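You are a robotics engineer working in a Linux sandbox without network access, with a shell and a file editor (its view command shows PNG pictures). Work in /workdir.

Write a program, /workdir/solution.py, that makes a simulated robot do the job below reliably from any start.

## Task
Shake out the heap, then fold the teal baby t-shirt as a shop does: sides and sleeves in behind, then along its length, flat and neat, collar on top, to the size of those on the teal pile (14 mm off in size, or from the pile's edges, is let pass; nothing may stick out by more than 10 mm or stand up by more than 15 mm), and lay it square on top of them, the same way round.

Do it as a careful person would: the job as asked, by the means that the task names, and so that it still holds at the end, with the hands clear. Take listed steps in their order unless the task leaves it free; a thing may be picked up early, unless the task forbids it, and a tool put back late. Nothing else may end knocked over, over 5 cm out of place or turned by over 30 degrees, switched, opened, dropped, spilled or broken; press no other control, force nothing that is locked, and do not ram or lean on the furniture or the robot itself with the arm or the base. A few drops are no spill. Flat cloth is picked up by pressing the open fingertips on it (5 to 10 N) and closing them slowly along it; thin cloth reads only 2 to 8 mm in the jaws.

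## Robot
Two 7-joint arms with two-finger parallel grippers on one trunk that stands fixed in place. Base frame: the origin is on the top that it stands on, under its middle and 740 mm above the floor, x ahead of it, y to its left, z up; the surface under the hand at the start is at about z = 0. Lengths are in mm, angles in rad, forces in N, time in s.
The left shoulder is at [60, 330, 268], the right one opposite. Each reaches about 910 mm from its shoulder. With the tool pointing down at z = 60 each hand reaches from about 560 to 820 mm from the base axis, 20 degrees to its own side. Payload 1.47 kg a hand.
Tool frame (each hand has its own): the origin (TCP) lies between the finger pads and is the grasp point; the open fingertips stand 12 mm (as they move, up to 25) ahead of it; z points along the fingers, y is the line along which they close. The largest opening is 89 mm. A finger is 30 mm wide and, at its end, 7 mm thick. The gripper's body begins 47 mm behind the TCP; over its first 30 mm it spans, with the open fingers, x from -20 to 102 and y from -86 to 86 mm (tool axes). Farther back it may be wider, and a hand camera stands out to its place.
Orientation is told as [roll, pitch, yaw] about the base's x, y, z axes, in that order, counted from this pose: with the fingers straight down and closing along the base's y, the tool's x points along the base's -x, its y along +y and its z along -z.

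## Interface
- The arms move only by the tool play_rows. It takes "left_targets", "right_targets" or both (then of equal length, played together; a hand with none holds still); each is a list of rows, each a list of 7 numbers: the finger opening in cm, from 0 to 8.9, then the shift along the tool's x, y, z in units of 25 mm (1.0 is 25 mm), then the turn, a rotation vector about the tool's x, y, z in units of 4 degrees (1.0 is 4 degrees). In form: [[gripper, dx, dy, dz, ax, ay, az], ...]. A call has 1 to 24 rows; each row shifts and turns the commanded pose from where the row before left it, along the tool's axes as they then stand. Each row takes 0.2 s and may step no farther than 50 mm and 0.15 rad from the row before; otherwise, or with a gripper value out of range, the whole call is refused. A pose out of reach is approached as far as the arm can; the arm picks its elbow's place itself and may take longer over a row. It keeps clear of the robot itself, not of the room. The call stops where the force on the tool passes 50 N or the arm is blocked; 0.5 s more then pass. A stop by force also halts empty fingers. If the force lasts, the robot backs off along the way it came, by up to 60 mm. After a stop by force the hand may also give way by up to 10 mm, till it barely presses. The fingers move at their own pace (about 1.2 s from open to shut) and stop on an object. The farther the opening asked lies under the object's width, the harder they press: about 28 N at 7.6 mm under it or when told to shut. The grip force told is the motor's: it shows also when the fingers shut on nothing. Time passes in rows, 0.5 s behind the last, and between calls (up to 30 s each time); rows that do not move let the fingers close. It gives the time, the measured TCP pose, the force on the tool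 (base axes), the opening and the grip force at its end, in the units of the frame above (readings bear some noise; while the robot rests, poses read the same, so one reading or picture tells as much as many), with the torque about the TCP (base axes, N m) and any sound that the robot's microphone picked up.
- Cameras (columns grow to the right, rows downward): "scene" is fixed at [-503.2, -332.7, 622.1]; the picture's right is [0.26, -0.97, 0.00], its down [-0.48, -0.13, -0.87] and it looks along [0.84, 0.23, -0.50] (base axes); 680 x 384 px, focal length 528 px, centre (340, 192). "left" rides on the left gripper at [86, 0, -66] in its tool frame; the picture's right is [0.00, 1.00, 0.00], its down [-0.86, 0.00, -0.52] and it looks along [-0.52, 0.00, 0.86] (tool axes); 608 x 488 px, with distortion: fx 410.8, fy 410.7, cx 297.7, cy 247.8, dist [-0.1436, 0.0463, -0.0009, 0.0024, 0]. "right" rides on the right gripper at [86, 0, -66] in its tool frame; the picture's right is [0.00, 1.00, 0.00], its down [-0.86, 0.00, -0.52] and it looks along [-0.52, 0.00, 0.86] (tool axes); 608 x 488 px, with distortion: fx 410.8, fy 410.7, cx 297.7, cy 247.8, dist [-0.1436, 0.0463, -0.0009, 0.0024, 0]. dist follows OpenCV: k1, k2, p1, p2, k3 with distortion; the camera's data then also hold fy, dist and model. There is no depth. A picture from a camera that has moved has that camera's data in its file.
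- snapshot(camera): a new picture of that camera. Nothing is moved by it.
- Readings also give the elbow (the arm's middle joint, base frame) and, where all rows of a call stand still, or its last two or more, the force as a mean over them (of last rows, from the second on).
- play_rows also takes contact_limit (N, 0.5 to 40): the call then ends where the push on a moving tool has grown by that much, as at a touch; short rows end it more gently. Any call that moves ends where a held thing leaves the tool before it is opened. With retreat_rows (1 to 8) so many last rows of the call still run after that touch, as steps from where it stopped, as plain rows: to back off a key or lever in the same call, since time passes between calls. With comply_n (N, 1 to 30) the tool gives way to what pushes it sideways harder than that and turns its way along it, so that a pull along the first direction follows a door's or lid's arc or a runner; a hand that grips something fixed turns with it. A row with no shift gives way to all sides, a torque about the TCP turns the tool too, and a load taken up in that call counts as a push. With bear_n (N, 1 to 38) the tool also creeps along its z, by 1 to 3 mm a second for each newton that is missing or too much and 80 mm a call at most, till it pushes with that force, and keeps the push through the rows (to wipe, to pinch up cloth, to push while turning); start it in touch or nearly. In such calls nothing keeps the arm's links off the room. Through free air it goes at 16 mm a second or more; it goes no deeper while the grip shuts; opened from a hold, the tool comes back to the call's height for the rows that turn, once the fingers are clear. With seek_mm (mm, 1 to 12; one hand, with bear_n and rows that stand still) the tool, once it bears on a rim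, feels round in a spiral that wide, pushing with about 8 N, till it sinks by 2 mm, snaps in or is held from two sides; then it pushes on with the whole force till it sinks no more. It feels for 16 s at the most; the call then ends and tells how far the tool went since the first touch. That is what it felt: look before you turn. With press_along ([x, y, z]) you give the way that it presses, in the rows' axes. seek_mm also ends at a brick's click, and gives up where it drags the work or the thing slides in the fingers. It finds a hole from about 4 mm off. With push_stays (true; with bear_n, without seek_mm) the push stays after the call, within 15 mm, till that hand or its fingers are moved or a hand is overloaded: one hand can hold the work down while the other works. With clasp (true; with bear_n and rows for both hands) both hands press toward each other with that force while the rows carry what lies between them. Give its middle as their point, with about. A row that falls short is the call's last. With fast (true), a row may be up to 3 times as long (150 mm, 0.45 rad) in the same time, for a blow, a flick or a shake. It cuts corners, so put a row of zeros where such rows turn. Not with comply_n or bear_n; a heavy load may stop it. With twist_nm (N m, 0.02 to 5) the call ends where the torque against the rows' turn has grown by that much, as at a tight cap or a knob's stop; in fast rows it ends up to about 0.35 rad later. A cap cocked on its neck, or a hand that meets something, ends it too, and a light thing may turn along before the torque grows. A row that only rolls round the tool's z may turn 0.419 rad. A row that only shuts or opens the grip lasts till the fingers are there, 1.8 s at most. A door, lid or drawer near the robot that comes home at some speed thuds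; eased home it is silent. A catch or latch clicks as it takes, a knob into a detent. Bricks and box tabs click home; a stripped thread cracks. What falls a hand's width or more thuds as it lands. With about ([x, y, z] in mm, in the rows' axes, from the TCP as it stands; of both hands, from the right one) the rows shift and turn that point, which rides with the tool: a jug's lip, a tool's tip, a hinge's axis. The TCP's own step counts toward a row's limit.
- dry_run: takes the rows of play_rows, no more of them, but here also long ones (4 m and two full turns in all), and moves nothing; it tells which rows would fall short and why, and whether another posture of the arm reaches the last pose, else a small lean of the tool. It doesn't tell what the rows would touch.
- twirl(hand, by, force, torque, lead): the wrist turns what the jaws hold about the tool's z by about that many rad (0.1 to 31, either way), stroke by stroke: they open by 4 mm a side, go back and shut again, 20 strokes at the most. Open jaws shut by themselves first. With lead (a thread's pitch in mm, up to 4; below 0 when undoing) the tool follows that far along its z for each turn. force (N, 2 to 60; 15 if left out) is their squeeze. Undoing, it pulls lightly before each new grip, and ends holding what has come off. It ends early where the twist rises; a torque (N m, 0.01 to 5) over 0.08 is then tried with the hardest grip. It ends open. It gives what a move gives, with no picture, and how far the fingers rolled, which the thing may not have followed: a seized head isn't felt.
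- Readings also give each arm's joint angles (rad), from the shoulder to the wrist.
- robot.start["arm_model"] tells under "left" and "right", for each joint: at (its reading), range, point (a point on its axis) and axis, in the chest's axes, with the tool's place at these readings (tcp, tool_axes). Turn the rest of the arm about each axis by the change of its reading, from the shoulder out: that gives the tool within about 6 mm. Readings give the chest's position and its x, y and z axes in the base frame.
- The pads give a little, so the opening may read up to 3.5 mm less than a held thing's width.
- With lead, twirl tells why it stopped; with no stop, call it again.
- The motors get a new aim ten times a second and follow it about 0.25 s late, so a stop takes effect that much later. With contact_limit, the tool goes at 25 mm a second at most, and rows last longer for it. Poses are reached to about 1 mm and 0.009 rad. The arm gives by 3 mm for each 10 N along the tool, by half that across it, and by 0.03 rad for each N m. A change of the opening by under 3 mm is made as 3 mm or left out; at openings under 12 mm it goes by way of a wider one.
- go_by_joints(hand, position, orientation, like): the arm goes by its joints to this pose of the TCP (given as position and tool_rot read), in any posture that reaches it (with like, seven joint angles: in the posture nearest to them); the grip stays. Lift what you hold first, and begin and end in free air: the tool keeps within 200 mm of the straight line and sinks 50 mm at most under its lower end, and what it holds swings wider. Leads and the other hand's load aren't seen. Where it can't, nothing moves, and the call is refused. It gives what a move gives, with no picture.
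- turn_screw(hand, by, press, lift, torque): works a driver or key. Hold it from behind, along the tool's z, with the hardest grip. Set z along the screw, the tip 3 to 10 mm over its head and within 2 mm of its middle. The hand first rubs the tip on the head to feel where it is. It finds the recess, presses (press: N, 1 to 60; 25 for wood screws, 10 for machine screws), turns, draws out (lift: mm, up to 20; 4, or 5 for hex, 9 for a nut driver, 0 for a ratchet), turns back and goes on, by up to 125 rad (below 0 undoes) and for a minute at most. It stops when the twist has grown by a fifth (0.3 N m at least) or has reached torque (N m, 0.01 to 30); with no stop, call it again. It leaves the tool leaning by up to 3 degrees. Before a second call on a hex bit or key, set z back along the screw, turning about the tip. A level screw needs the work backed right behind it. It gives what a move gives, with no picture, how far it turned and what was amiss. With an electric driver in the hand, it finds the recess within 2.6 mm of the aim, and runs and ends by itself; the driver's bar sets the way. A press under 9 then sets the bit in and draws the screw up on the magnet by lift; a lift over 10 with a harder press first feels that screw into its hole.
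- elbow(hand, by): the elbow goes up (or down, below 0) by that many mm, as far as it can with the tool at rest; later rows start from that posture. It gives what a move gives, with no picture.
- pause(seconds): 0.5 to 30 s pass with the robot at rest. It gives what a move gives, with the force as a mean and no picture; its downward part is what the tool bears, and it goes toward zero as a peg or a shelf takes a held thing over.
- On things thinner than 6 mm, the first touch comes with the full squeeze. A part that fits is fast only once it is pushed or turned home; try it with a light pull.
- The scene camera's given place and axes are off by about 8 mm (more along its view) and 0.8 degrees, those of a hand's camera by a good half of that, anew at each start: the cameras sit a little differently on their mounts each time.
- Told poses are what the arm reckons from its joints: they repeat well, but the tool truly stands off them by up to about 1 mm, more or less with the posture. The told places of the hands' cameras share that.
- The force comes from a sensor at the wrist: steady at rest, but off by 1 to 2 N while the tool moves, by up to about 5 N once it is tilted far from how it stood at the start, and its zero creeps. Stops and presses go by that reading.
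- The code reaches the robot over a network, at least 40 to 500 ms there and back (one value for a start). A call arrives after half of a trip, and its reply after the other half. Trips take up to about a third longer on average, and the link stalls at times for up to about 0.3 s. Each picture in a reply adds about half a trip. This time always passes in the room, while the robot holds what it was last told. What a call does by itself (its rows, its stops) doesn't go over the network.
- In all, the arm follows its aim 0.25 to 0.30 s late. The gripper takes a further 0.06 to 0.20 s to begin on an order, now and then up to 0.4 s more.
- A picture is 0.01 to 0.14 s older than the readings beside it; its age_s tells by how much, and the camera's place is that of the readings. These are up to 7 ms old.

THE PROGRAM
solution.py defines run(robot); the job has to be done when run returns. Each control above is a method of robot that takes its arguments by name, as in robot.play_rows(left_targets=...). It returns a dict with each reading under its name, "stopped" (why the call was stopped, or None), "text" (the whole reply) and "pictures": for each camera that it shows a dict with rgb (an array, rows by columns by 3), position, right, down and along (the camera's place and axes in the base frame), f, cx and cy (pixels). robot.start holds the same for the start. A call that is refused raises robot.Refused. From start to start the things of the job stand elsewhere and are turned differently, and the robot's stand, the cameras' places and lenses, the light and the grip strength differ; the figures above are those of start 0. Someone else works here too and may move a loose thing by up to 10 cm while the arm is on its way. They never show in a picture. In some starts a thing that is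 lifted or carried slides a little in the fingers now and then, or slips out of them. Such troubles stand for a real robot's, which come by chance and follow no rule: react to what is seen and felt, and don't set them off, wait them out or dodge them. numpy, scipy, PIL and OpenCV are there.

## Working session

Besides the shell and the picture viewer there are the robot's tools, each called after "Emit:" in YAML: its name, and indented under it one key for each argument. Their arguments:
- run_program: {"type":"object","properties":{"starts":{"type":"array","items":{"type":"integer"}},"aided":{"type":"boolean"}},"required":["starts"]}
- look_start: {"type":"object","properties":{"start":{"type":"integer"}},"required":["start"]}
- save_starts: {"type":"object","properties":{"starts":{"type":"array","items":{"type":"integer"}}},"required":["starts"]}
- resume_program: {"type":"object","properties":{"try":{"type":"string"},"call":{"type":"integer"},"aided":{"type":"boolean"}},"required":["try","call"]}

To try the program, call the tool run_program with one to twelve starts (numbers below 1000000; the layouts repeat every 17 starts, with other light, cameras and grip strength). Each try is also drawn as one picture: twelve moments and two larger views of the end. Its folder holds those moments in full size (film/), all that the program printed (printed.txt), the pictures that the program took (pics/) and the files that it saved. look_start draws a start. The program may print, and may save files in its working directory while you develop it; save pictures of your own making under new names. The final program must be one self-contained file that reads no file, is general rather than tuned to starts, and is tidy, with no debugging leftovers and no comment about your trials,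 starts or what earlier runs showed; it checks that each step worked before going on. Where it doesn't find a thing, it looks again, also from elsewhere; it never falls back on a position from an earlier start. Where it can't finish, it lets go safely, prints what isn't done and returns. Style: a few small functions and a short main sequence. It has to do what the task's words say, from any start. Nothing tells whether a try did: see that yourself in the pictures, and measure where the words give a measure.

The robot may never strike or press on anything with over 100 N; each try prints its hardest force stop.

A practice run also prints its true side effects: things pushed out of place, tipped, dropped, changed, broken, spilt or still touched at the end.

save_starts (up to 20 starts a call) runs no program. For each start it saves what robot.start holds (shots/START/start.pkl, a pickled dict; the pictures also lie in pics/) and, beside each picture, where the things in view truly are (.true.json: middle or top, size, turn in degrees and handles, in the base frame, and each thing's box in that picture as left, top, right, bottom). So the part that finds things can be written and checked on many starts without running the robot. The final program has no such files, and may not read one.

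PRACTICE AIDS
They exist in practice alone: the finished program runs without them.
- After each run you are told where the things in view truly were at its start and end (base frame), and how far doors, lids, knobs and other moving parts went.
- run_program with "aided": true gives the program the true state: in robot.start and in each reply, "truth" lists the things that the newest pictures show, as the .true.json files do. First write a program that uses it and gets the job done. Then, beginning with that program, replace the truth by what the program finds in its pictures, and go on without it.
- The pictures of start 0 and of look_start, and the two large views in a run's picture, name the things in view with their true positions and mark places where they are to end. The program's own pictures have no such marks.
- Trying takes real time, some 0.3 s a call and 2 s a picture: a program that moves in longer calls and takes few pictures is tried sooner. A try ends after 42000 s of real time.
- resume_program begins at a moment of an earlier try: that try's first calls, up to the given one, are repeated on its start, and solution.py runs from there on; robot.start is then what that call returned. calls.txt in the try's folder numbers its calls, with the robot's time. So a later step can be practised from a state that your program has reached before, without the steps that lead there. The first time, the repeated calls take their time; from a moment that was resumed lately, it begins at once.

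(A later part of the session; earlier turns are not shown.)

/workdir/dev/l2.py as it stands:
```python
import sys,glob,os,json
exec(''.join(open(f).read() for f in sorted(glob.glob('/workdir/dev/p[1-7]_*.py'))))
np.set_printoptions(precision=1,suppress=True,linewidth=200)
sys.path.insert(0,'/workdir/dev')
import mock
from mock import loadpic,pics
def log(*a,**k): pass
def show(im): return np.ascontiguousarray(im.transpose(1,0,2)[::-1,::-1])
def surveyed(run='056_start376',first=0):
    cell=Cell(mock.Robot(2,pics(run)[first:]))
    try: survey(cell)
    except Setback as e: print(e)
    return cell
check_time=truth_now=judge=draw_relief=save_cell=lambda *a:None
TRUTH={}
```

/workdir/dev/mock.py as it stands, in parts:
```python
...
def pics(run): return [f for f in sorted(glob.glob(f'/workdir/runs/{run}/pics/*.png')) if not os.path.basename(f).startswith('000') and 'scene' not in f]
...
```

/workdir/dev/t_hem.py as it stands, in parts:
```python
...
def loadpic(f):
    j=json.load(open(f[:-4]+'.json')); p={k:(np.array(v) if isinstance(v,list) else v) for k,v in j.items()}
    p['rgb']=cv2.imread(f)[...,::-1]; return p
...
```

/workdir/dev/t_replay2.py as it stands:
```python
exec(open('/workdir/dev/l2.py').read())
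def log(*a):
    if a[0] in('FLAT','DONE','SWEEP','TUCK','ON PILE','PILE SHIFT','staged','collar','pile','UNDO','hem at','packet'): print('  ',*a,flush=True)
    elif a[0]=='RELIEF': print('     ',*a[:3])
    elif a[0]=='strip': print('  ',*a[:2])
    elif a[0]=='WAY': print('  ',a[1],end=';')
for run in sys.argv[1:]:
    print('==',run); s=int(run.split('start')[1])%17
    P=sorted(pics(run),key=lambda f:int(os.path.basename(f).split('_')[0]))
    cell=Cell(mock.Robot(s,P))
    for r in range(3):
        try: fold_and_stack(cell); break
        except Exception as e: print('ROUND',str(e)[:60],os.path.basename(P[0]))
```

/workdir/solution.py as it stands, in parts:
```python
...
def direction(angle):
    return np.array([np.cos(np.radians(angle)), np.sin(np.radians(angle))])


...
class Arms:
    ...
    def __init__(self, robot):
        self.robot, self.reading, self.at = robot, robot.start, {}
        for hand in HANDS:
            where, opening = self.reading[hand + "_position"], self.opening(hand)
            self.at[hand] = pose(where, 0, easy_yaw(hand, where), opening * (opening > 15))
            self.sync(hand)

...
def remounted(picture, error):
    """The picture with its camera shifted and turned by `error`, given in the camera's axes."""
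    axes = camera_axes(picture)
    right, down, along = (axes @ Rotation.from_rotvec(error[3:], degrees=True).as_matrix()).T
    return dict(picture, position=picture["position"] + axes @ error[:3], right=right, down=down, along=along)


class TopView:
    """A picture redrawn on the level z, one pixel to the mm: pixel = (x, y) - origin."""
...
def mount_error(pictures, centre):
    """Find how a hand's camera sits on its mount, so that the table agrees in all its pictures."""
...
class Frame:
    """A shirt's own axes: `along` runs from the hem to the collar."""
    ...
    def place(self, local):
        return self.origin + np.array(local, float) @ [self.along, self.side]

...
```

Emit:
run_program:
  starts: [608,609,610,611,612,613,614,615,616,617]

```text
start 608: the program ran to its end; ended at 848 s after 332 calls; force stops 0; side effects: none; picture: runs/069_start608/film.png
truly, at the start (base frame, mm): teal baby t-shirt middle [133.0, -106.0, 32.0], its own corners (two of the hem, then the upper outer ends) [[86.0, -142.0, 2.0], [119.0, -129.0, 2.0], [216.0, -157.0, 5.0], [98.0, -33.0, 6.0]], the middle of its top edge [217.0, -61.0, 8.0], 23% lying open; filler leaflet middle [537.0, -670.0, 133.0], turned -90.0 degrees; purple washcloth middle [469.0, -359.0, 28.0], its own corners [[479.0, -351.0, 11.0], [563.0, -323.0, 19.0], [568.0, -302.0, 27.0], [359.0, -298.0, 27.0]], 25% lying open; small wicker basket middle [463.0, -350.0, 35.0], turned -90.0 degrees; box leaflet middle [537.0, 180.0, 133.0], turned -90.0 degrees; folded baby t-shirt middle [126.0, -529.0, 30.0], turned -120.0 degrees
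truly, at the end (base frame, mm): teal baby t-shirt middle [119.0, -521.0, 51.0], its own corners (two of the hem, then the upper outer ends) [[182.0, -490.0, 50.0], [164.0, -607.0, 55.0], [92.0, -582.0, 50.0], [144.0, -471.0, 49.0]], the middle of its top edge [189.0, -542.0, 47.0], 30% lying open; folded baby t-shirt middle [126.0, -529.0, 30.0], turned -120.0 degrees; folded baby t-shirt middle [134.0, -530.0, 10.0], turned -122.0 degrees; purple washcloth middle [469.0, -359.0, 28.0], its own corners [[479.0, -351.0, 11.0], [563.0, -323.0, 19.0], [568.0, -302.0, 27.0], [359.0, -298.0, 27.0]], 25% lying open; small wicker basket middle [463.0, -350.0, 35.0], turned -90.0 degrees; filler leaflet middle [537.0, -670.0, 133.0], turned -90.0 degrees
Done: folding the shirt and laying it square on the pile.

start 609: the program ran to its end; ended at 605 s after 271 calls; force stops 0; side effects: none; picture: runs/069_start609/film.png
truly, at the start (base frame, mm): teal baby t-shirt middle [133.0, -106.0, 32.0], its own corners (two of the hem, then the upper outer ends) [[86.0, -142.0, 2.0], [119.0, -129.0, 2.0], [216.0, -157.0, 5.0], [98.0, -33.0, 6.0]], the middle of its top edge [217.0, -61.0, 8.0], 23% lying open; box leaflet middle [537.0, 180.0, 133.0], turned -90.0 degrees; filler leaflet middle [537.0, -670.0, 133.0], turned -90.0 degrees; purple washcloth middle [469.0, -359.0, 28.0], its own corners [[479.0, -351.0, 11.0], [563.0, -323.0, 19.0], [568.0, -302.0, 27.0], [359.0, -298.0, 27.0]], 25% lying open; small wicker basket middle [463.0, -350.0, 35.0], turned -90.0 degrees; folded baby t-shirt middle [212.0, -564.0, 30.0], turned -92.0 degrees; folded baby t-shirt middle [220.0, -564.0, 10.0], turned -94.0 degrees
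truly, at the end (base frame, mm): teal baby t-shirt middle [203.0, -563.0, 52.0], its own corners (two of the hem, then the upper outer ends) [[290.0, -529.0, 50.0], [291.0, -606.0, 50.0], [212.0, -566.0, 45.0], [194.0, -526.0, 51.0]], the middle of its top edge [276.0, -573.0, 53.0], 29% lying open; folded baby t-shirt middle [212.0, -565.0, 30.0], turned -92.0 degrees; folded baby t-shirt middle [220.0, -564.0, 10.0], turned -94.0 degrees; purple washcloth middle [469.0, -359.0, 28.0], its own corners [[479.0, -351.0, 11.0], [563.0, -323.0, 19.0], [568.0, -302.0, 27.0], [359.0, -298.0, 27.0]], 25% lying open; small wicker basket middle [463.0, -350.0, 35.0], turned -90.0 degrees; filler leaflet middle [537.0, -670.0, 133.0], turned -90.0 degrees
Spreading goes on after a setback: there is no cloth in the jaws.
Spreading goes on after a setback: there is no cloth in the jaws.
Done: folding the shirt and laying it square on the pile.

start 610: the program ran to its end; ended at 1226 s after 494 calls; force stops 0; side effects: none; picture: runs/069_start610/film.png
truly, at the start (base frame, mm): teal baby t-shirt middle [133.0, -106.0, 32.0], its own corners (two of the hem, then the upper outer ends) [[86.0, -141.0, 2.0], [119.0, -129.0, 2.0], [216.0, -157.0, 5.0], [98.0, -33.0, 6.0]], the middle of its top edge [217.0, -61.0, 8.0], 23% lying open; purple washcloth middle [469.0, -359.0, 28.0], its own corners [[479.0, -351.0, 11.0], [563.0, -323.0, 19.0], [568.0, -302.0, 27.0], [359.0, -298.0, 27.0]], 25% lying open; small wicker basket middle [463.0, -350.0, 35.0], turned -90.0 degrees; filler leaflet middle [537.0, -670.0, 133.0], turned -90.0 degrees; box leaflet middle [537.0, 180.0, 133.0], turned -90.0 degrees; folded baby t-shirt middle [201.0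, -534.0, 30.0], turned -89.0 degrees; folded baby t-shirt middle [209.0, -531.0, 10.0], turned -92.0 degrees
truly, at the end (base frame, mm): teal baby t-shirt middle [196.0, -531.0, 51.0], its own corners (two of the hem, then the upper outer ends) [[287.0, -498.0, 59.0], [284.0, -568.0, 54.0], [215.0, -495.0, 52.0], [209.0, -567.0, 55.0]], the middle of its top edge [265.0, -531.0, 51.0], 28% lying open; folded baby t-shirt middle [201.0, -534.0, 30.0], turned -89.0 degrees; folded baby t-shirt middle [209.0, -531.0, 10.0], turned -92.0 degrees; purple washcloth middle [469.0, -359.0, 28.0], its own corners [[479.0, -351.0, 11.0], [563.0, -323.0, 19.0], [568.0, -302.0, 27.0], [359.0, -298.0, 27.0]], 25% lying open; small wicker basket middle [463.0, -350.0, 35.0], turned -90.0 degrees; filler leaflet middle [537.0, -670.0, 133.0], turned -90.0 degrees
This attempt is given up: the collar does not lie flat and level with the hem.
Done: folding the shirt and laying it square on the pile.

start 611: the program ran to its end; ended at 492 s after 204 calls; force stops 0; side effects: none; picture: runs/069_start611/film.png
truly, at the start (base frame, mm): teal baby t-shirt middle [133.0, -106.0, 32.0], its own corners (two of the hem, then the upper outer ends) [[86.0, -142.0, 2.0], [119.0, -129.0, 2.0], [216.0, -157.0, 5.0], [98.0, -33.0, 6.0]], the middle of its top edge [217.0, -61.0, 8.0], 23% lying open; folded baby t-shirt middle [233.0, -581.0, 30.0], turned -53.0 degrees; box leaflet middle [537.0, 180.0, 133.0], turned -90.0 degrees; filler leaflet middle [537.0, -670.0, 133.0], turned -90.0 degrees; folded baby t-shirt middle [235.0, -574.0, 10.0], turned -56.0 degrees; purple washcloth middle [469.0, -359.0, 28.0], its own corners [[479.0, -351.0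, 11.0], [563.0, -323.0, 19.0], [568.0, -302.0, 27.0], [359.0, -298.0, 27.0]], 25% lying open; small wicker basket middle [463.0, -350.0, 35.0], turned -90.0 degrees
truly, at the end (base frame, mm): teal baby t-shirt middle [225.0, -584.0, 51.0], its own corners (two of the hem, then the upper outer ends) [[268.0, -503.0, 53.0], [303.0, -559.0, 56.0], [225.0, -545.0, 51.0], [259.0, -595.0, 53.0]], the middle of its top edge [284.0, -537.0, 52.0], 29% lying open; folded baby t-shirt middle [233.0, -581.0, 30.0], turned -53.0 degrees; folded baby t-shirt middle [235.0, -574.0, 10.0], turned -56.0 degrees; purple washcloth middle [469.0, -359.0, 28.0], its own corners [[479.0, -351.0, 11.0], [563.0, -323.0, 19.0], [568.0, -302.0, 27.0], [359.0, -298.0, 27.0]], 25% lying open; small wicker basket middle [463.0, -350.0, 35.0], turned -90.0 degrees; filler leaflet middle [537.0, -670.0, 133.0], turned -90.0 degrees
Done: folding the shirt and laying it square on the pile.

start 612: the program ran to its end; ended at 544 s after 240 calls; force stops 0; side effects: none; picture: runs/069_start612/film.png
truly, at the start (base frame, mm): teal baby t-shirt middle [133.0, -106.0, 32.0], its own corners (two of the hem, then the upper outer ends) [[86.0, -142.0, 2.0], [119.0, -129.0, 2.0], [216.0, -157.0, 5.0], [98.0, -33.0, 6.0]], the middle of its top edge [217.0, -61.0, 8.0], 23% lying open; filler leaflet middle [537.0, -670.0, 133.0], turned -90.0 degrees; purple washcloth middle [469.0, -359.0, 28.0], its own corners [[479.0, -351.0, 11.0], [563.0, -323.0, 19.0], [568.0, -302.0, 27.0], [359.0, -298.0, 27.0]], 25% lying open; small wicker basket middle [463.0, -350.0, 35.0], turned -90.0 degrees; folded baby t-shirt middle [245.0, -573.0, 30.0], turned -99.0 degrees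; folded baby t-shirt middle [253.0, -578.0, 10.0], turned -101.0 degrees; box leaflet middle [537.0, 180.0, 133.0], turned -90.0 degrees
truly, at the end (base frame, mm): teal baby t-shirt middle [236.0, -573.0, 51.0], its own corners (two of the hem, then the upper outer ends) [[328.0, -550.0, 56.0], [314.0, -624.0, 49.0], [246.0, -551.0, 47.0], [239.0, -585.0, 50.0]], the middle of its top edge [309.0, -590.0, 57.0], 29% lying open; folded baby t-shirt middle [245.0, -573.0, 30.0], turned -99.0 degrees; folded baby t-shirt middle [253.0, -578.0, 10.0], turned -101.0 degrees; purple washcloth middle [469.0, -359.0, 28.0], its own corners [[479.0, -351.0, 11.0], [563.0, -323.0, 19.0], [568.0, -302.0, 27.0], [359.0, -298.0, 27.0]], 25% lying open; small wicker basket middle [463.0, -350.0, 35.0], turned -90.0 degrees; filler leaflet middle [537.0, -670.0, 133.0], turned -90.0 degrees
Done: folding the shirt and laying it square on the pile.

start 613: the program ran to its end; ended at 1387 s after 524 calls; force stops 0; side effects: none; picture: runs/069_start613/film.png
truly, at the start (base frame, mm): teal baby t-shirt middle [133.0, -106.0, 32.0], its own corners (two of the hem, then the upper outer ends) [[86.0, -142.0, 2.0], [119.0, -129.0, 2.0], [216.0, -157.0, 5.0], [98.0, -33.0, 6.0]], the middle of its top edge [217.0, -61.0, 8.0], 23% lying open; filler leaflet middle [537.0, -670.0, 133.0], turned -90.0 degrees; purple washcloth middle [469.0, -359.0, 28.0], its own corners [[479.0, -351.0, 11.0], [563.0, -323.0, 19.0], [568.0, -302.0, 27.0], [359.0, -298.0, 27.0]], 25% lying open; small wicker basket middle [463.0, -350.0, 35.0], turned -90.0 degrees; folded baby t-shirt middle [183.0, -528.0, 30.0], turned -63.0 degrees; folded baby t-shirt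 middle [188.0, -517.0, 10.0], turned -66.0 degrees; box leaflet middle [537.0, 180.0, 133.0], turned -90.0 degrees
truly, at the end (base frame, mm): teal baby t-shirt middle [169.0, -530.0, 52.0], its own corners (two of the hem, then the upper outer ends) [[231.0, -464.0, 51.0], [267.0, -526.0, 54.0], [188.0, -542.0, 45.0], [151.0, -514.0, 48.0]], the middle of its top edge [233.0, -496.0, 53.0], 29% lying open; folded baby t-shirt middle [183.0, -528.0, 30.0], turned -63.0 degrees; folded baby t-shirt middle [188.0, -517.0, 10.0], turned -66.0 degrees; purple washcloth middle [469.0, -359.0, 28.0], its own corners [[479.0, -351.0, 11.0], [563.0, -323.0, 19.0], [568.0, -302.0, 27.0], [359.0, -298.0, 27.0]], 25% lying open; small wicker basket middle [463.0, -350.0, 35.0], turned -90.0 degrees; filler leaflet middle [537.0, -670.0, 133.0], turned -90.0 degrees
This attempt is given up: the collar does not lie flat and level with the hem.
Done: folding the shirt and laying it square on the pile.

start 614: the program ran to its end; ended at 603 s after 266 calls; force stops 0; side effects: none; picture: runs/069_start614/film.png
truly, at the start (base frame, mm): teal baby t-shirt middle [83.0, 144.0, 32.0], its own corners (two of the hem, then the upper outer ends) [[36.0, 108.0, 2.0], [69.0, 121.0, 2.0], [165.0, 93.0, 5.0], [47.0, 217.0, 6.0]], the middle of its top edge [167.0, 189.0, 8.0], 23% lying open; box leaflet middle [487.0, 430.0, 133.0], turned -90.0 degrees; small wicker basket middle [413.0, -100.0, 35.0], turned -90.0 degrees; purple washcloth middle [419.0, -109.0, 28.0], its own corners [[429.0, -101.0, 11.0], [513.0, -73.0, 19.0], [518.0, -52.0, 27.0], [309.0, -48.0, 27.0]], 25% lying open
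truly, at the end (base frame, mm): teal baby t-shirt middle [50.0, -175.0, 51.0], its own corners (two of the hem, then the upper outer ends) [[126.0, -125.0, 51.0], [137.0, -190.0, 49.0], [64.0, -165.0, 45.0], [50.0, -165.0, 46.0]], the middle of its top edge [122.0, -158.0, 49.0], 29% lying open; box leaflet middle [487.0, 430.0, 133.0], turned -90.0 degrees; filler leaflet middle [487.0, -420.0, 133.0], turned -90.0 degrees
Done: folding the shirt and laying it square on the pile.
Done: putting the basket back.

start 615: the program ran to its end; ended at 569 s after 251 calls; force stops 0; side effects: none; picture: runs/069_start615/film.png
truly, at the start (base frame, mm): teal baby t-shirt middle [133.0, -106.0, 32.0], its own corners (two of the hem, then the upper outer ends) [[86.0, -141.0, 2.0], [119.0, -129.0, 2.0], [216.0, -157.0, 5.0], [98.0, -33.0, 6.0]], the middle of its top edge [217.0, -61.0, 8.0], 23% lying open; box leaflet middle [537.0, 180.0, 133.0], turned -90.0 degrees; filler leaflet middle [537.0, -670.0, 133.0], turned -90.0 degrees; small wicker basket middle [463.0, -350.0, 35.0], turned -90.0 degrees; folded baby t-shirt middle [178.0, -530.0, 30.0], turned -107.0 degrees; purple washcloth middle [469.0, -359.0, 28.0], its own corners [[479.0, -351.0, 11.0], [563.0, -323.0, 19.0], [568.0, -302.0, 27.0], [359.0, -298.0, 27.0]], 25% lying open; folded baby t-shirt middle [186.0, -537.0, 10.0], turned -109.0 degrees
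truly, at the end (base frame, mm): teal baby t-shirt middle [173.0, -527.0, 51.0], its own corners (two of the hem, then the upper outer ends) [[264.0, -514.0, 54.0], [237.0, -595.0, 49.0], [145.0, -583.0, 54.0], [180.0, -513.0, 45.0]], the middle of its top edge [245.0, -559.0, 47.0], 29% lying open; folded baby t-shirt middle [178.0, -531.0, 30.0], turned -107.0 degrees; folded baby t-shirt middle [186.0, -537.0, 10.0], turned -109.0 degrees; purple washcloth middle [469.0, -359.0, 28.0], its own corners [[479.0, -351.0, 11.0], [563.0, -323.0, 19.0], [568.0, -302.0, 27.0], [359.0, -298.0, 27.0]], 25% lying open; small wicker basket middle [463.0, -350.0, 35.0], turned -90.0 degrees; filler leaflet middle [537.0, -670.0, 133.0], turned -90.0 degrees
Done: folding the shirt and laying it square on the pile.

start 616: the program ran to its end; ended at 626 s after 251 calls; force stops 0; side effects: none; picture: runs/069_start616/film.png
truly, at the start (base frame, mm): teal baby t-shirt middle [133.0, -106.0, 32.0], its own corners (two of the hem, then the upper outer ends) [[86.0, -142.0, 2.0], [119.0, -129.0, 2.0], [216.0, -157.0, 5.0], [98.0, -33.0, 6.0]], the middle of its top edge [217.0, -61.0, 8.0], 23% lying open; box leaflet middle [537.0, 180.0, 133.0], turned -90.0 degrees; purple washcloth middle [469.0, -359.0, 28.0], its own corners [[479.0, -351.0, 11.0], [563.0, -323.0, 19.0], [568.0, -302.0, 27.0], [359.0, -298.0, 27.0]], 25% lying open; filler leaflet middle [537.0, -670.0, 133.0], turned -90.0 degrees; small wicker basket middle [463.0, -350.0, 35.0], turned -90.0 degrees; folded baby t-shirt middle [218.0, -594.0, 30.0], turned -111.0 degrees; folded baby t-shirt middle [226.0, -598.0, 10.0], turned -113.0 degrees
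truly, at the end (base frame, mm): teal baby t-shirt middle [207.0, -595.0, 52.0], its own corners (two of the hem, then the upper outer ends) [[307.0, -570.0, 53.0], [274.0, -653.0, 51.0], [181.0, -643.0, 50.0], [195.0, -627.0, 58.0]], the middle of its top edge [279.0, -626.0, 53.0], 29% lying open; folded baby t-shirt middle [218.0, -594.0, 30.0], turned -111.0 degrees; folded baby t-shirt middle [226.0, -598.0, 10.0], turned -113.0 degrees; purple washcloth middle [469.0, -359.0, 28.0], its own corners [[479.0, -351.0, 11.0], [563.0, -323.0, 19.0], [568.0, -302.0, 27.0], [359.0, -298.0, 27.0]], 25% lying open; small wicker basket middle [463.0, -350.0, 35.0], turned -90.0 degrees; filler leaflet middle [537.0, -670.0, 133.0], turned -90.0 degrees
Done: folding the shirt and laying it square on the pile.

start 617: the program ran to its end; ended at 2066 s after 940 calls; force stops 0; side effects: none; picture: runs/069_start617/film.png
truly, at the start (base frame, mm): teal baby t-shirt middle [133.0, -106.0, 32.0], its own corners (two of the hem, then the upper outer ends) [[86.0, -142.0, 2.0], [119.0, -129.0, 2.0], [216.0, -157.0, 5.0], [98.0, -33.0, 6.0]], the middle of its top edge [217.0, -61.0, 8.0], 23% lying open; folded baby t-shirt middle [179.0, -545.0, 30.0], turned -118.0 degrees; folded baby t-shirt middle [187.0, -547.0, 10.0], turned -120.0 degrees; purple washcloth middle [469.0, -359.0, 28.0], its own corners [[479.0, -351.0, 11.0], [563.0, -323.0, 19.0], [568.0, -302.0, 27.0], [359.0, -298.0, 27.0]], 25% lying open; small wicker basket middle [463.0, -350.0, 35.0], turned -90.0 degrees; filler leaflet middle [537.0, -670.0, 133.0], turned -90.0 degrees; box leaflet middle [537.0, 180.0, 133.0], turned -90.0 degrees
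truly, at the end (base frame, mm): teal baby t-shirt middle [173.0, -545.0, 51.0], its own corners (two of the hem, then the upper outer ends) [[262.0, -552.0, 52.0], [229.0, -622.0, 50.0], [212.0, -527.0, 49.0], [175.0, -575.0, 53.0]], the middle of its top edge [238.0, -585.0, 47.0], 29% lying open; folded baby t-shirt middle [180.0, -545.0, 30.0], turned -118.0 degrees; folded baby t-shirt middle [187.0, -547.0, 10.0], turned -120.0 degrees; purple washcloth middle [469.0, -359.0, 28.0], its own corners [[479.0, -351.0, 11.0], [563.0, -323.0, 19.0], [568.0, -302.0, 27.0], [359.0, -298.0, 27.0]], 25% lying open; small wicker basket middle [463.0, -350.0, 35.0], turned -90.0 degrees; filler leaflet middle [537.0, -670.0, 133.0], turned -90.0 degrees
This attempt is given up: the shirt does not lie square on the pile.
This attempt is given up: the shirt does not lie square on the pile.
Done: folding the shirt and laying it square on the pile.
```

```bash
cd /workdir && cmp solution.py dev/final_v19.py && echo "solution = final_v19"; sed -i 's/F\[4:12\]/F[4:22]/' dev/verify.py; python3 dev/verify.py 069; python3 dev/t_hem.py 069 | awk '{print $1, $(NF-3), $(NF-2), $(NF-1), $NF}'
```

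```text
solution = final_v19
start608 pile [ 126.7 -529.1] -29 [180.8 165.1] top 39.5 | over collar/left/fold/right [-1.6  0.7 -0.7  1. ] outline size [175.  161.8] | height med 22.5 p99 30.0 print turn -2
start609 pile [ 212.1 -564. ] -2 [177.4 162.4] top 39.5 | over collar/left/fold/right [-3.5  4.8  0.   1.7] outline size [173.  163.2] | height med 24.0 p99 30.0 print turn -3
start610 pile [ 201.4 -532.6] 1 [177.8 163. ] top 39.5 | over collar/left/fold/right [ 4.9  3.7 -7.1 -2.5] outline size [173.3 161.6] | height med 22.5 p99 30.0 print turn -5
start611 pile [ 231.3 -580.6] 36 [176.7 162.6] top 38.0 | over collar/left/fold/right [-3.6  5.1  3.   0.4] outline size [171.5 162.6] | height med 22.5 p99 28.5 print turn -2
start612 pile [ 245.6 -573.6] -9 [177.1 162.3] top 41.0 | over collar/left/fold/right [-1.8 -0.6 -2.4  5.4] outline size [171.7 165.3] | height med 21.0 p99 27.0 print turn -4
start613 pile [ 182.7 -528.9] 26 [178.  162.9] top 39.5 | over collar/left/fold/right [-5.1  5.1  4.7 -3.8] outline size [175. 162.] | height med 22.5 p99 30.0 print turn 1
start614 ERR Setback('the shirt is not where it should be')
start615 pile [ 176.2 -530. ] -17 [177.7 162.5] top 39.5 | over collar/left/fold/right [-4.6  7.2 -4.6  2.6] outline size [167.5 161.9] | height med 24.0 p99 27.0 print turn -4
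start616 pile [ 216. -596.] -21 [175.3 161.5] top 45.5 | over collar/left/fold/right [-5.8  3.7 -0.   5.1] outline size [169.1 162.1] | height med 24.0 p99 30.0 print turn -3
start617 pile [ 177.7 -545. ] -28 [178.2 163.7] top 39.5 | over collar/left/fold/right [-2.4 -0.7 -3.9  5.4] outline size [170.7 165.7] | height med 22.5 p99 28.5 print turn -2
608 382:[176 163 hem 13]
609 314:[174 164 hem 9]
610 551:[174 163 hem 8]
611 243:[172 163 hem 2]
612 281:[173 167 hem 8]
613 584:[176 163 hem 9]
614 228:[170 159 hem -6]
615 293:[168 163 hem -2]
616 293:[172 166 hem 4]
617 1005:[172 166 hem 4]
```

View /workdir/tmp/t.png

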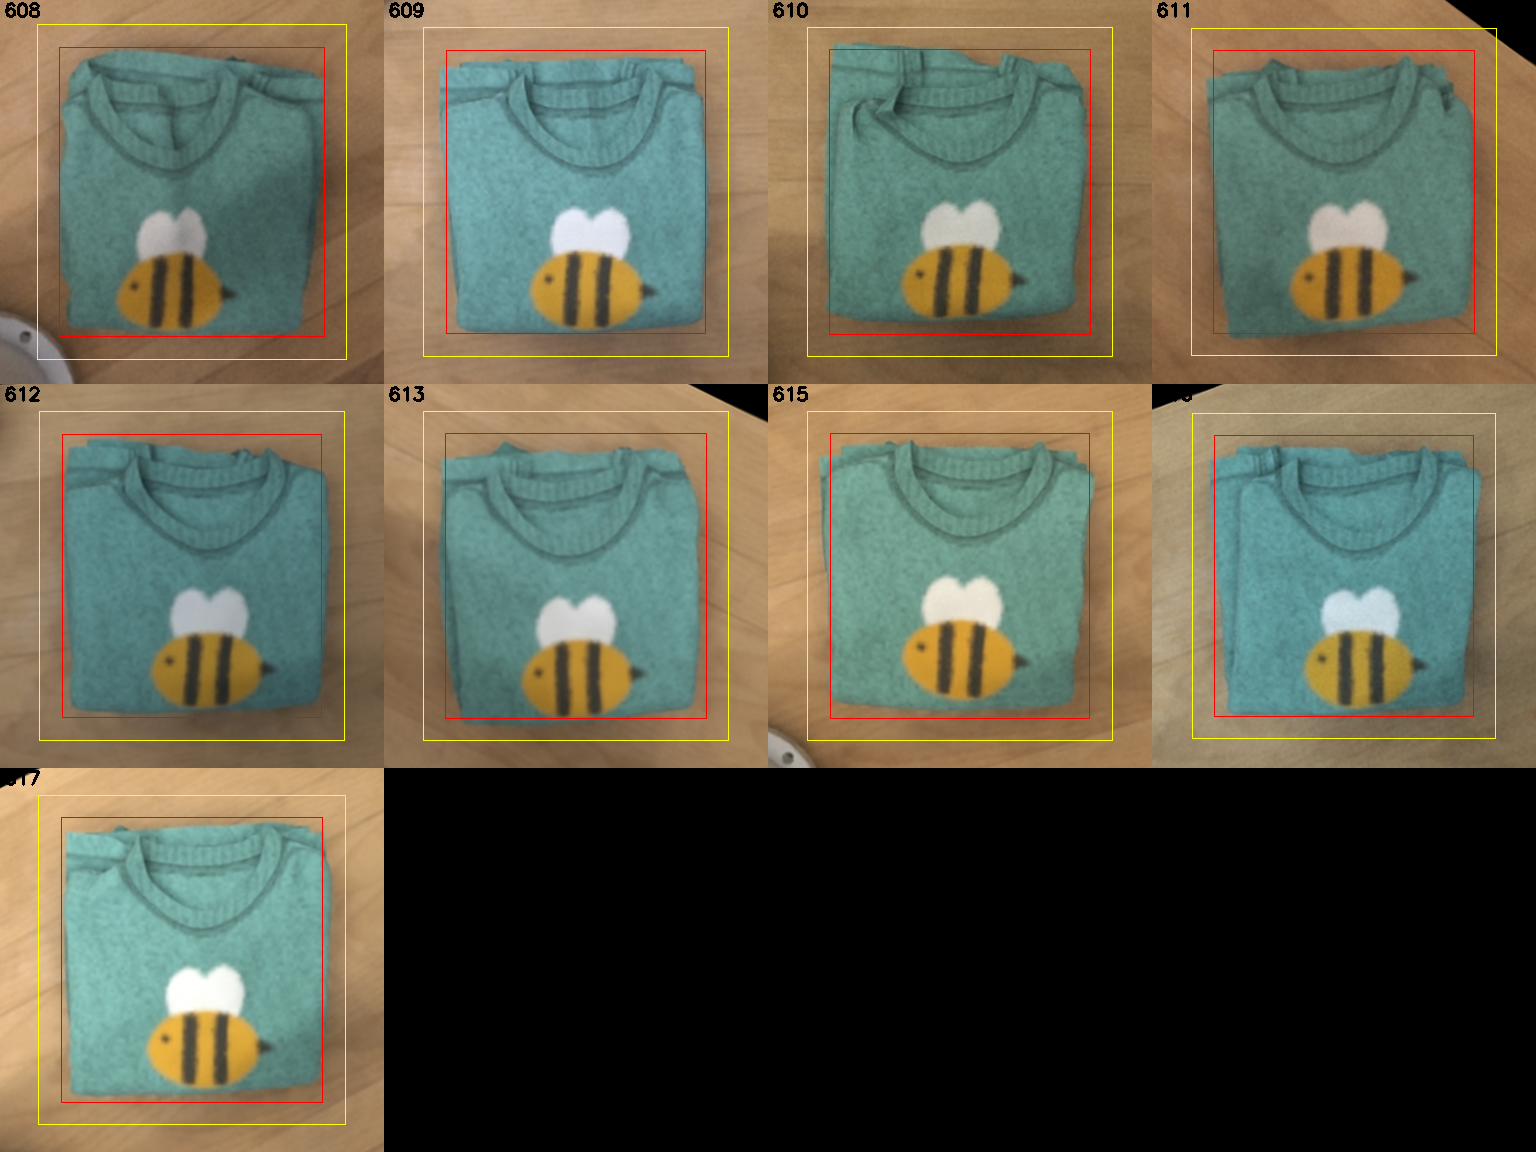

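```bash
cd /workdir && timeout 400 python3 dev/t_replay2.py 069_start614 069_start608 | grep -B1 "ON PILE\|==\|DONE\| pile " | cut -c1-140; python3 - <<'E'
exec(open('/workdir/dev/l2.py').read())
ims=[]
for run,idx,c,a in (('069_start614',228,(52,-175),11),('069_start608',382,(126,-529),-30)):
    F=sorted([f for f in pics(run) if 'right' in f],key=lambda f:int(os.path.basename(f).split('_')[0]))
    err=mount_error([loadpic(f) for f in F[:4]],np.array([260,-350]))
    f=[f for f in F if abs(loadpic(f)['position'][2]-400)<10][-1]; pile=Frame(c,direction(a))
    v=TopView(remounted(loadpic(f),err),pile.origin,54,(200,200)); S=3; size=np.array([178,163])
    im=cv2.warpAffine(v.rgb,np.c_[-pile.side/S,-pile.along/S,pile.place([120,120])-v.origin],(720,720),flags=cv2.WARP_INVERSE_MAP|cv2.INTER_CUBIC)
    for g,col in ((0,(255,0,0)),(14,(255,255,0))):
        cv2.rectangle(im,((120-size[::-1]/2-g)*S).astype(int).tolist(),((120+size[::-1]/2+g)*S).astype(int).tolist(),col,1)
    cv2.putText(im,run[-3:]+' (3 px = 1 mm)',(4,20),0,0.7,(0,0,0),2); ims.append(im); print(f)
cv2.imwrite('/workdir/tmp/t2.png',np.hstack(ims)[...,::-1])
E
grep -n "#" solution.py | cut -c1-170; grep -n "print(" solution.py | cut -c1-140
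```

```text
== 069_start614
   pile [  50. -175.] 11 [176. 163.] 39.5
--
      RELIEF [15. 22. 28. 32.] [-12. -56.]
   ON PILE [-1. -6.] 1 0.65 beyond [ 1.  4. -5.  1.] hem -2
   DONE
== 069_start608
   pile [ 127. -529.] -29 [181. 165.] 39.5
--
      RELIEF [14. 22. 28. 32.] [ -5. -47.]
   ON PILE [-3.  3.] 4 0.8 beyond [-2. 12. -1.  1.] hem 13
--
      RELIEF [12. 22. 27. 30.] [-16. -53.]
   ON PILE [-1.  4.] 4 0.78 beyond [-2. 13. -1.  1.] hem 11
--
      RELIEF [12. 22. 27. 30.] [-38.  50.]
   ON PILE [-0.  4.] 4 0.78 beyond [-2. 13. -1.  2.] hem 10
--
      RELIEF [12. 22. 27. 30.] [-39.  44.]
   ON PILE [0. 0.] 0 0.84 beyond [-1.  1. -1.  1.] hem 9
   DONE
/workdir/runs/069_start614/pics/291_right.png
/workdir/runs/069_start608/pics/382_right.png
10:# Lengths are in mm and angles in degrees. A hand's pose is [x, y, z, yaw, lean x, lean y, opening]: the point
11:# between its fingertips, the heading that its camera looks toward, and the way that its wrist leans.
18:# Spheres (x, y, z, radius) that cover a hand, in its tool frame; the last two move out with the fingers.
21:# The robot's mast and arm bases as upright cylinders (x, y, radius, height).
24:# The flat shirt's outline as (distance from the hem, distance from the middle line).
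28:# The dark lines on one half of the collar as (distance from the neck, distance from the middle line).
38:# ---------------------------------------------------------------- geometry
167:# ---------------------------------------------------------------- motion
248:# ---------------------------------------------------------------- seeing
567:# ---------------------------------------------------------------- the robot at its table
797:# ---------------------------------------------------------------- making room
857:# ---------------------------------------------------------------- shaking out
991:# ---------------------------------------------------------------- folding
1161:# ---------------------------------------------------------------- stacking
1216:    # Leaning away from the arm's base as well keeps the wrist from straightening out.
1360:# ---------------------------------------------------------------- the job
1387:        except (Setback, ValueError, IndexError) as trouble:  # The last two: a picture lacks what was looked for.
985:            print(f"Spreading goes on after a setback: {trouble}.")
1385:            print(f"Done: {name}.")
1388:            print(f"This attempt is given up: {trouble}.")
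1390:    print(f"Not done: {name}.")
```

View /workdir/tmp/t2.png

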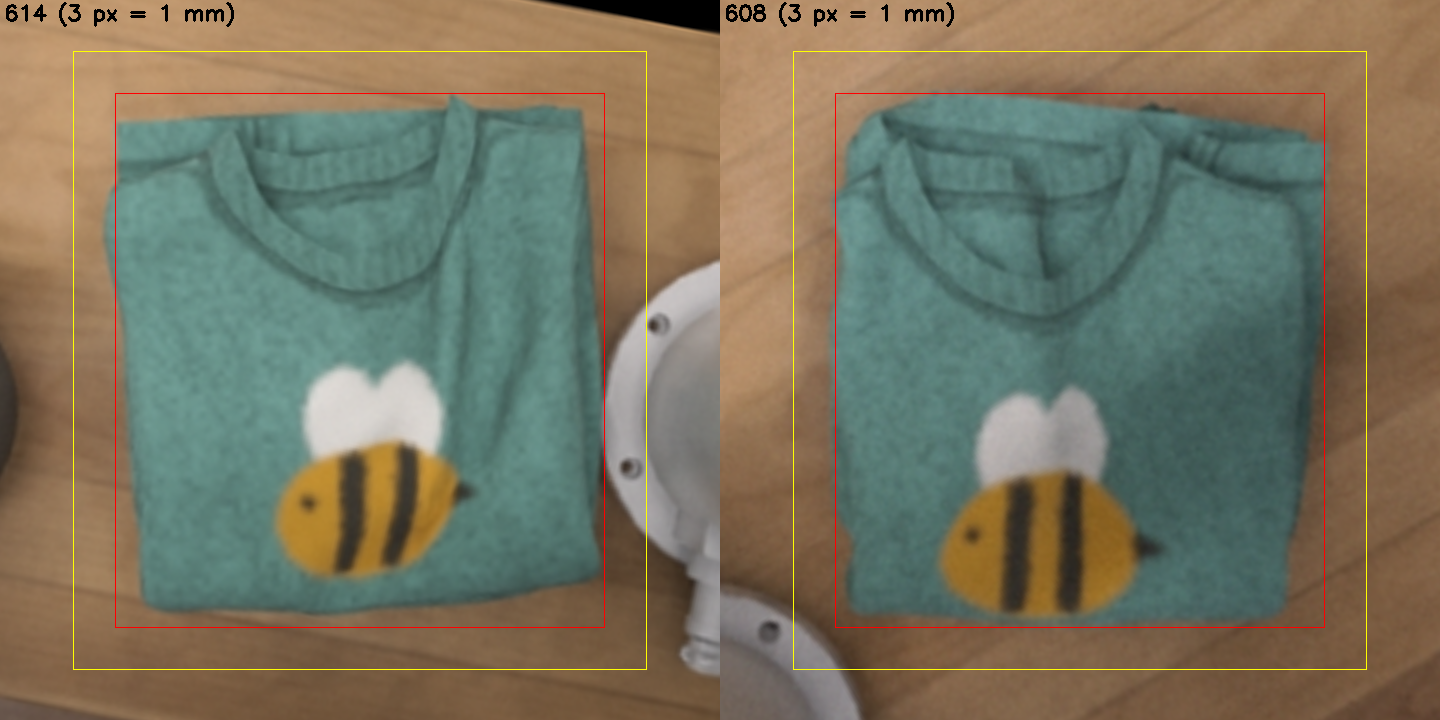

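```bash
cd /workdir && cmp solution.py dev/final_v19.py && echo same && python -m py_compile solution.py && echo compiles && wc -l solution.py && grep -nE "open\(|imwrite|\.save\(|pickle|truth|np\.load" solution.py; ls -dt /workdir/*/ | head
```

```text
same
compiles
1399 solution.py
/workdir/__pycache__/
/workdir/dev/
/workdir/runs/
/workdir/tmp/
/workdir/shots/
/workdir/pics/
/workdir/start0/
```

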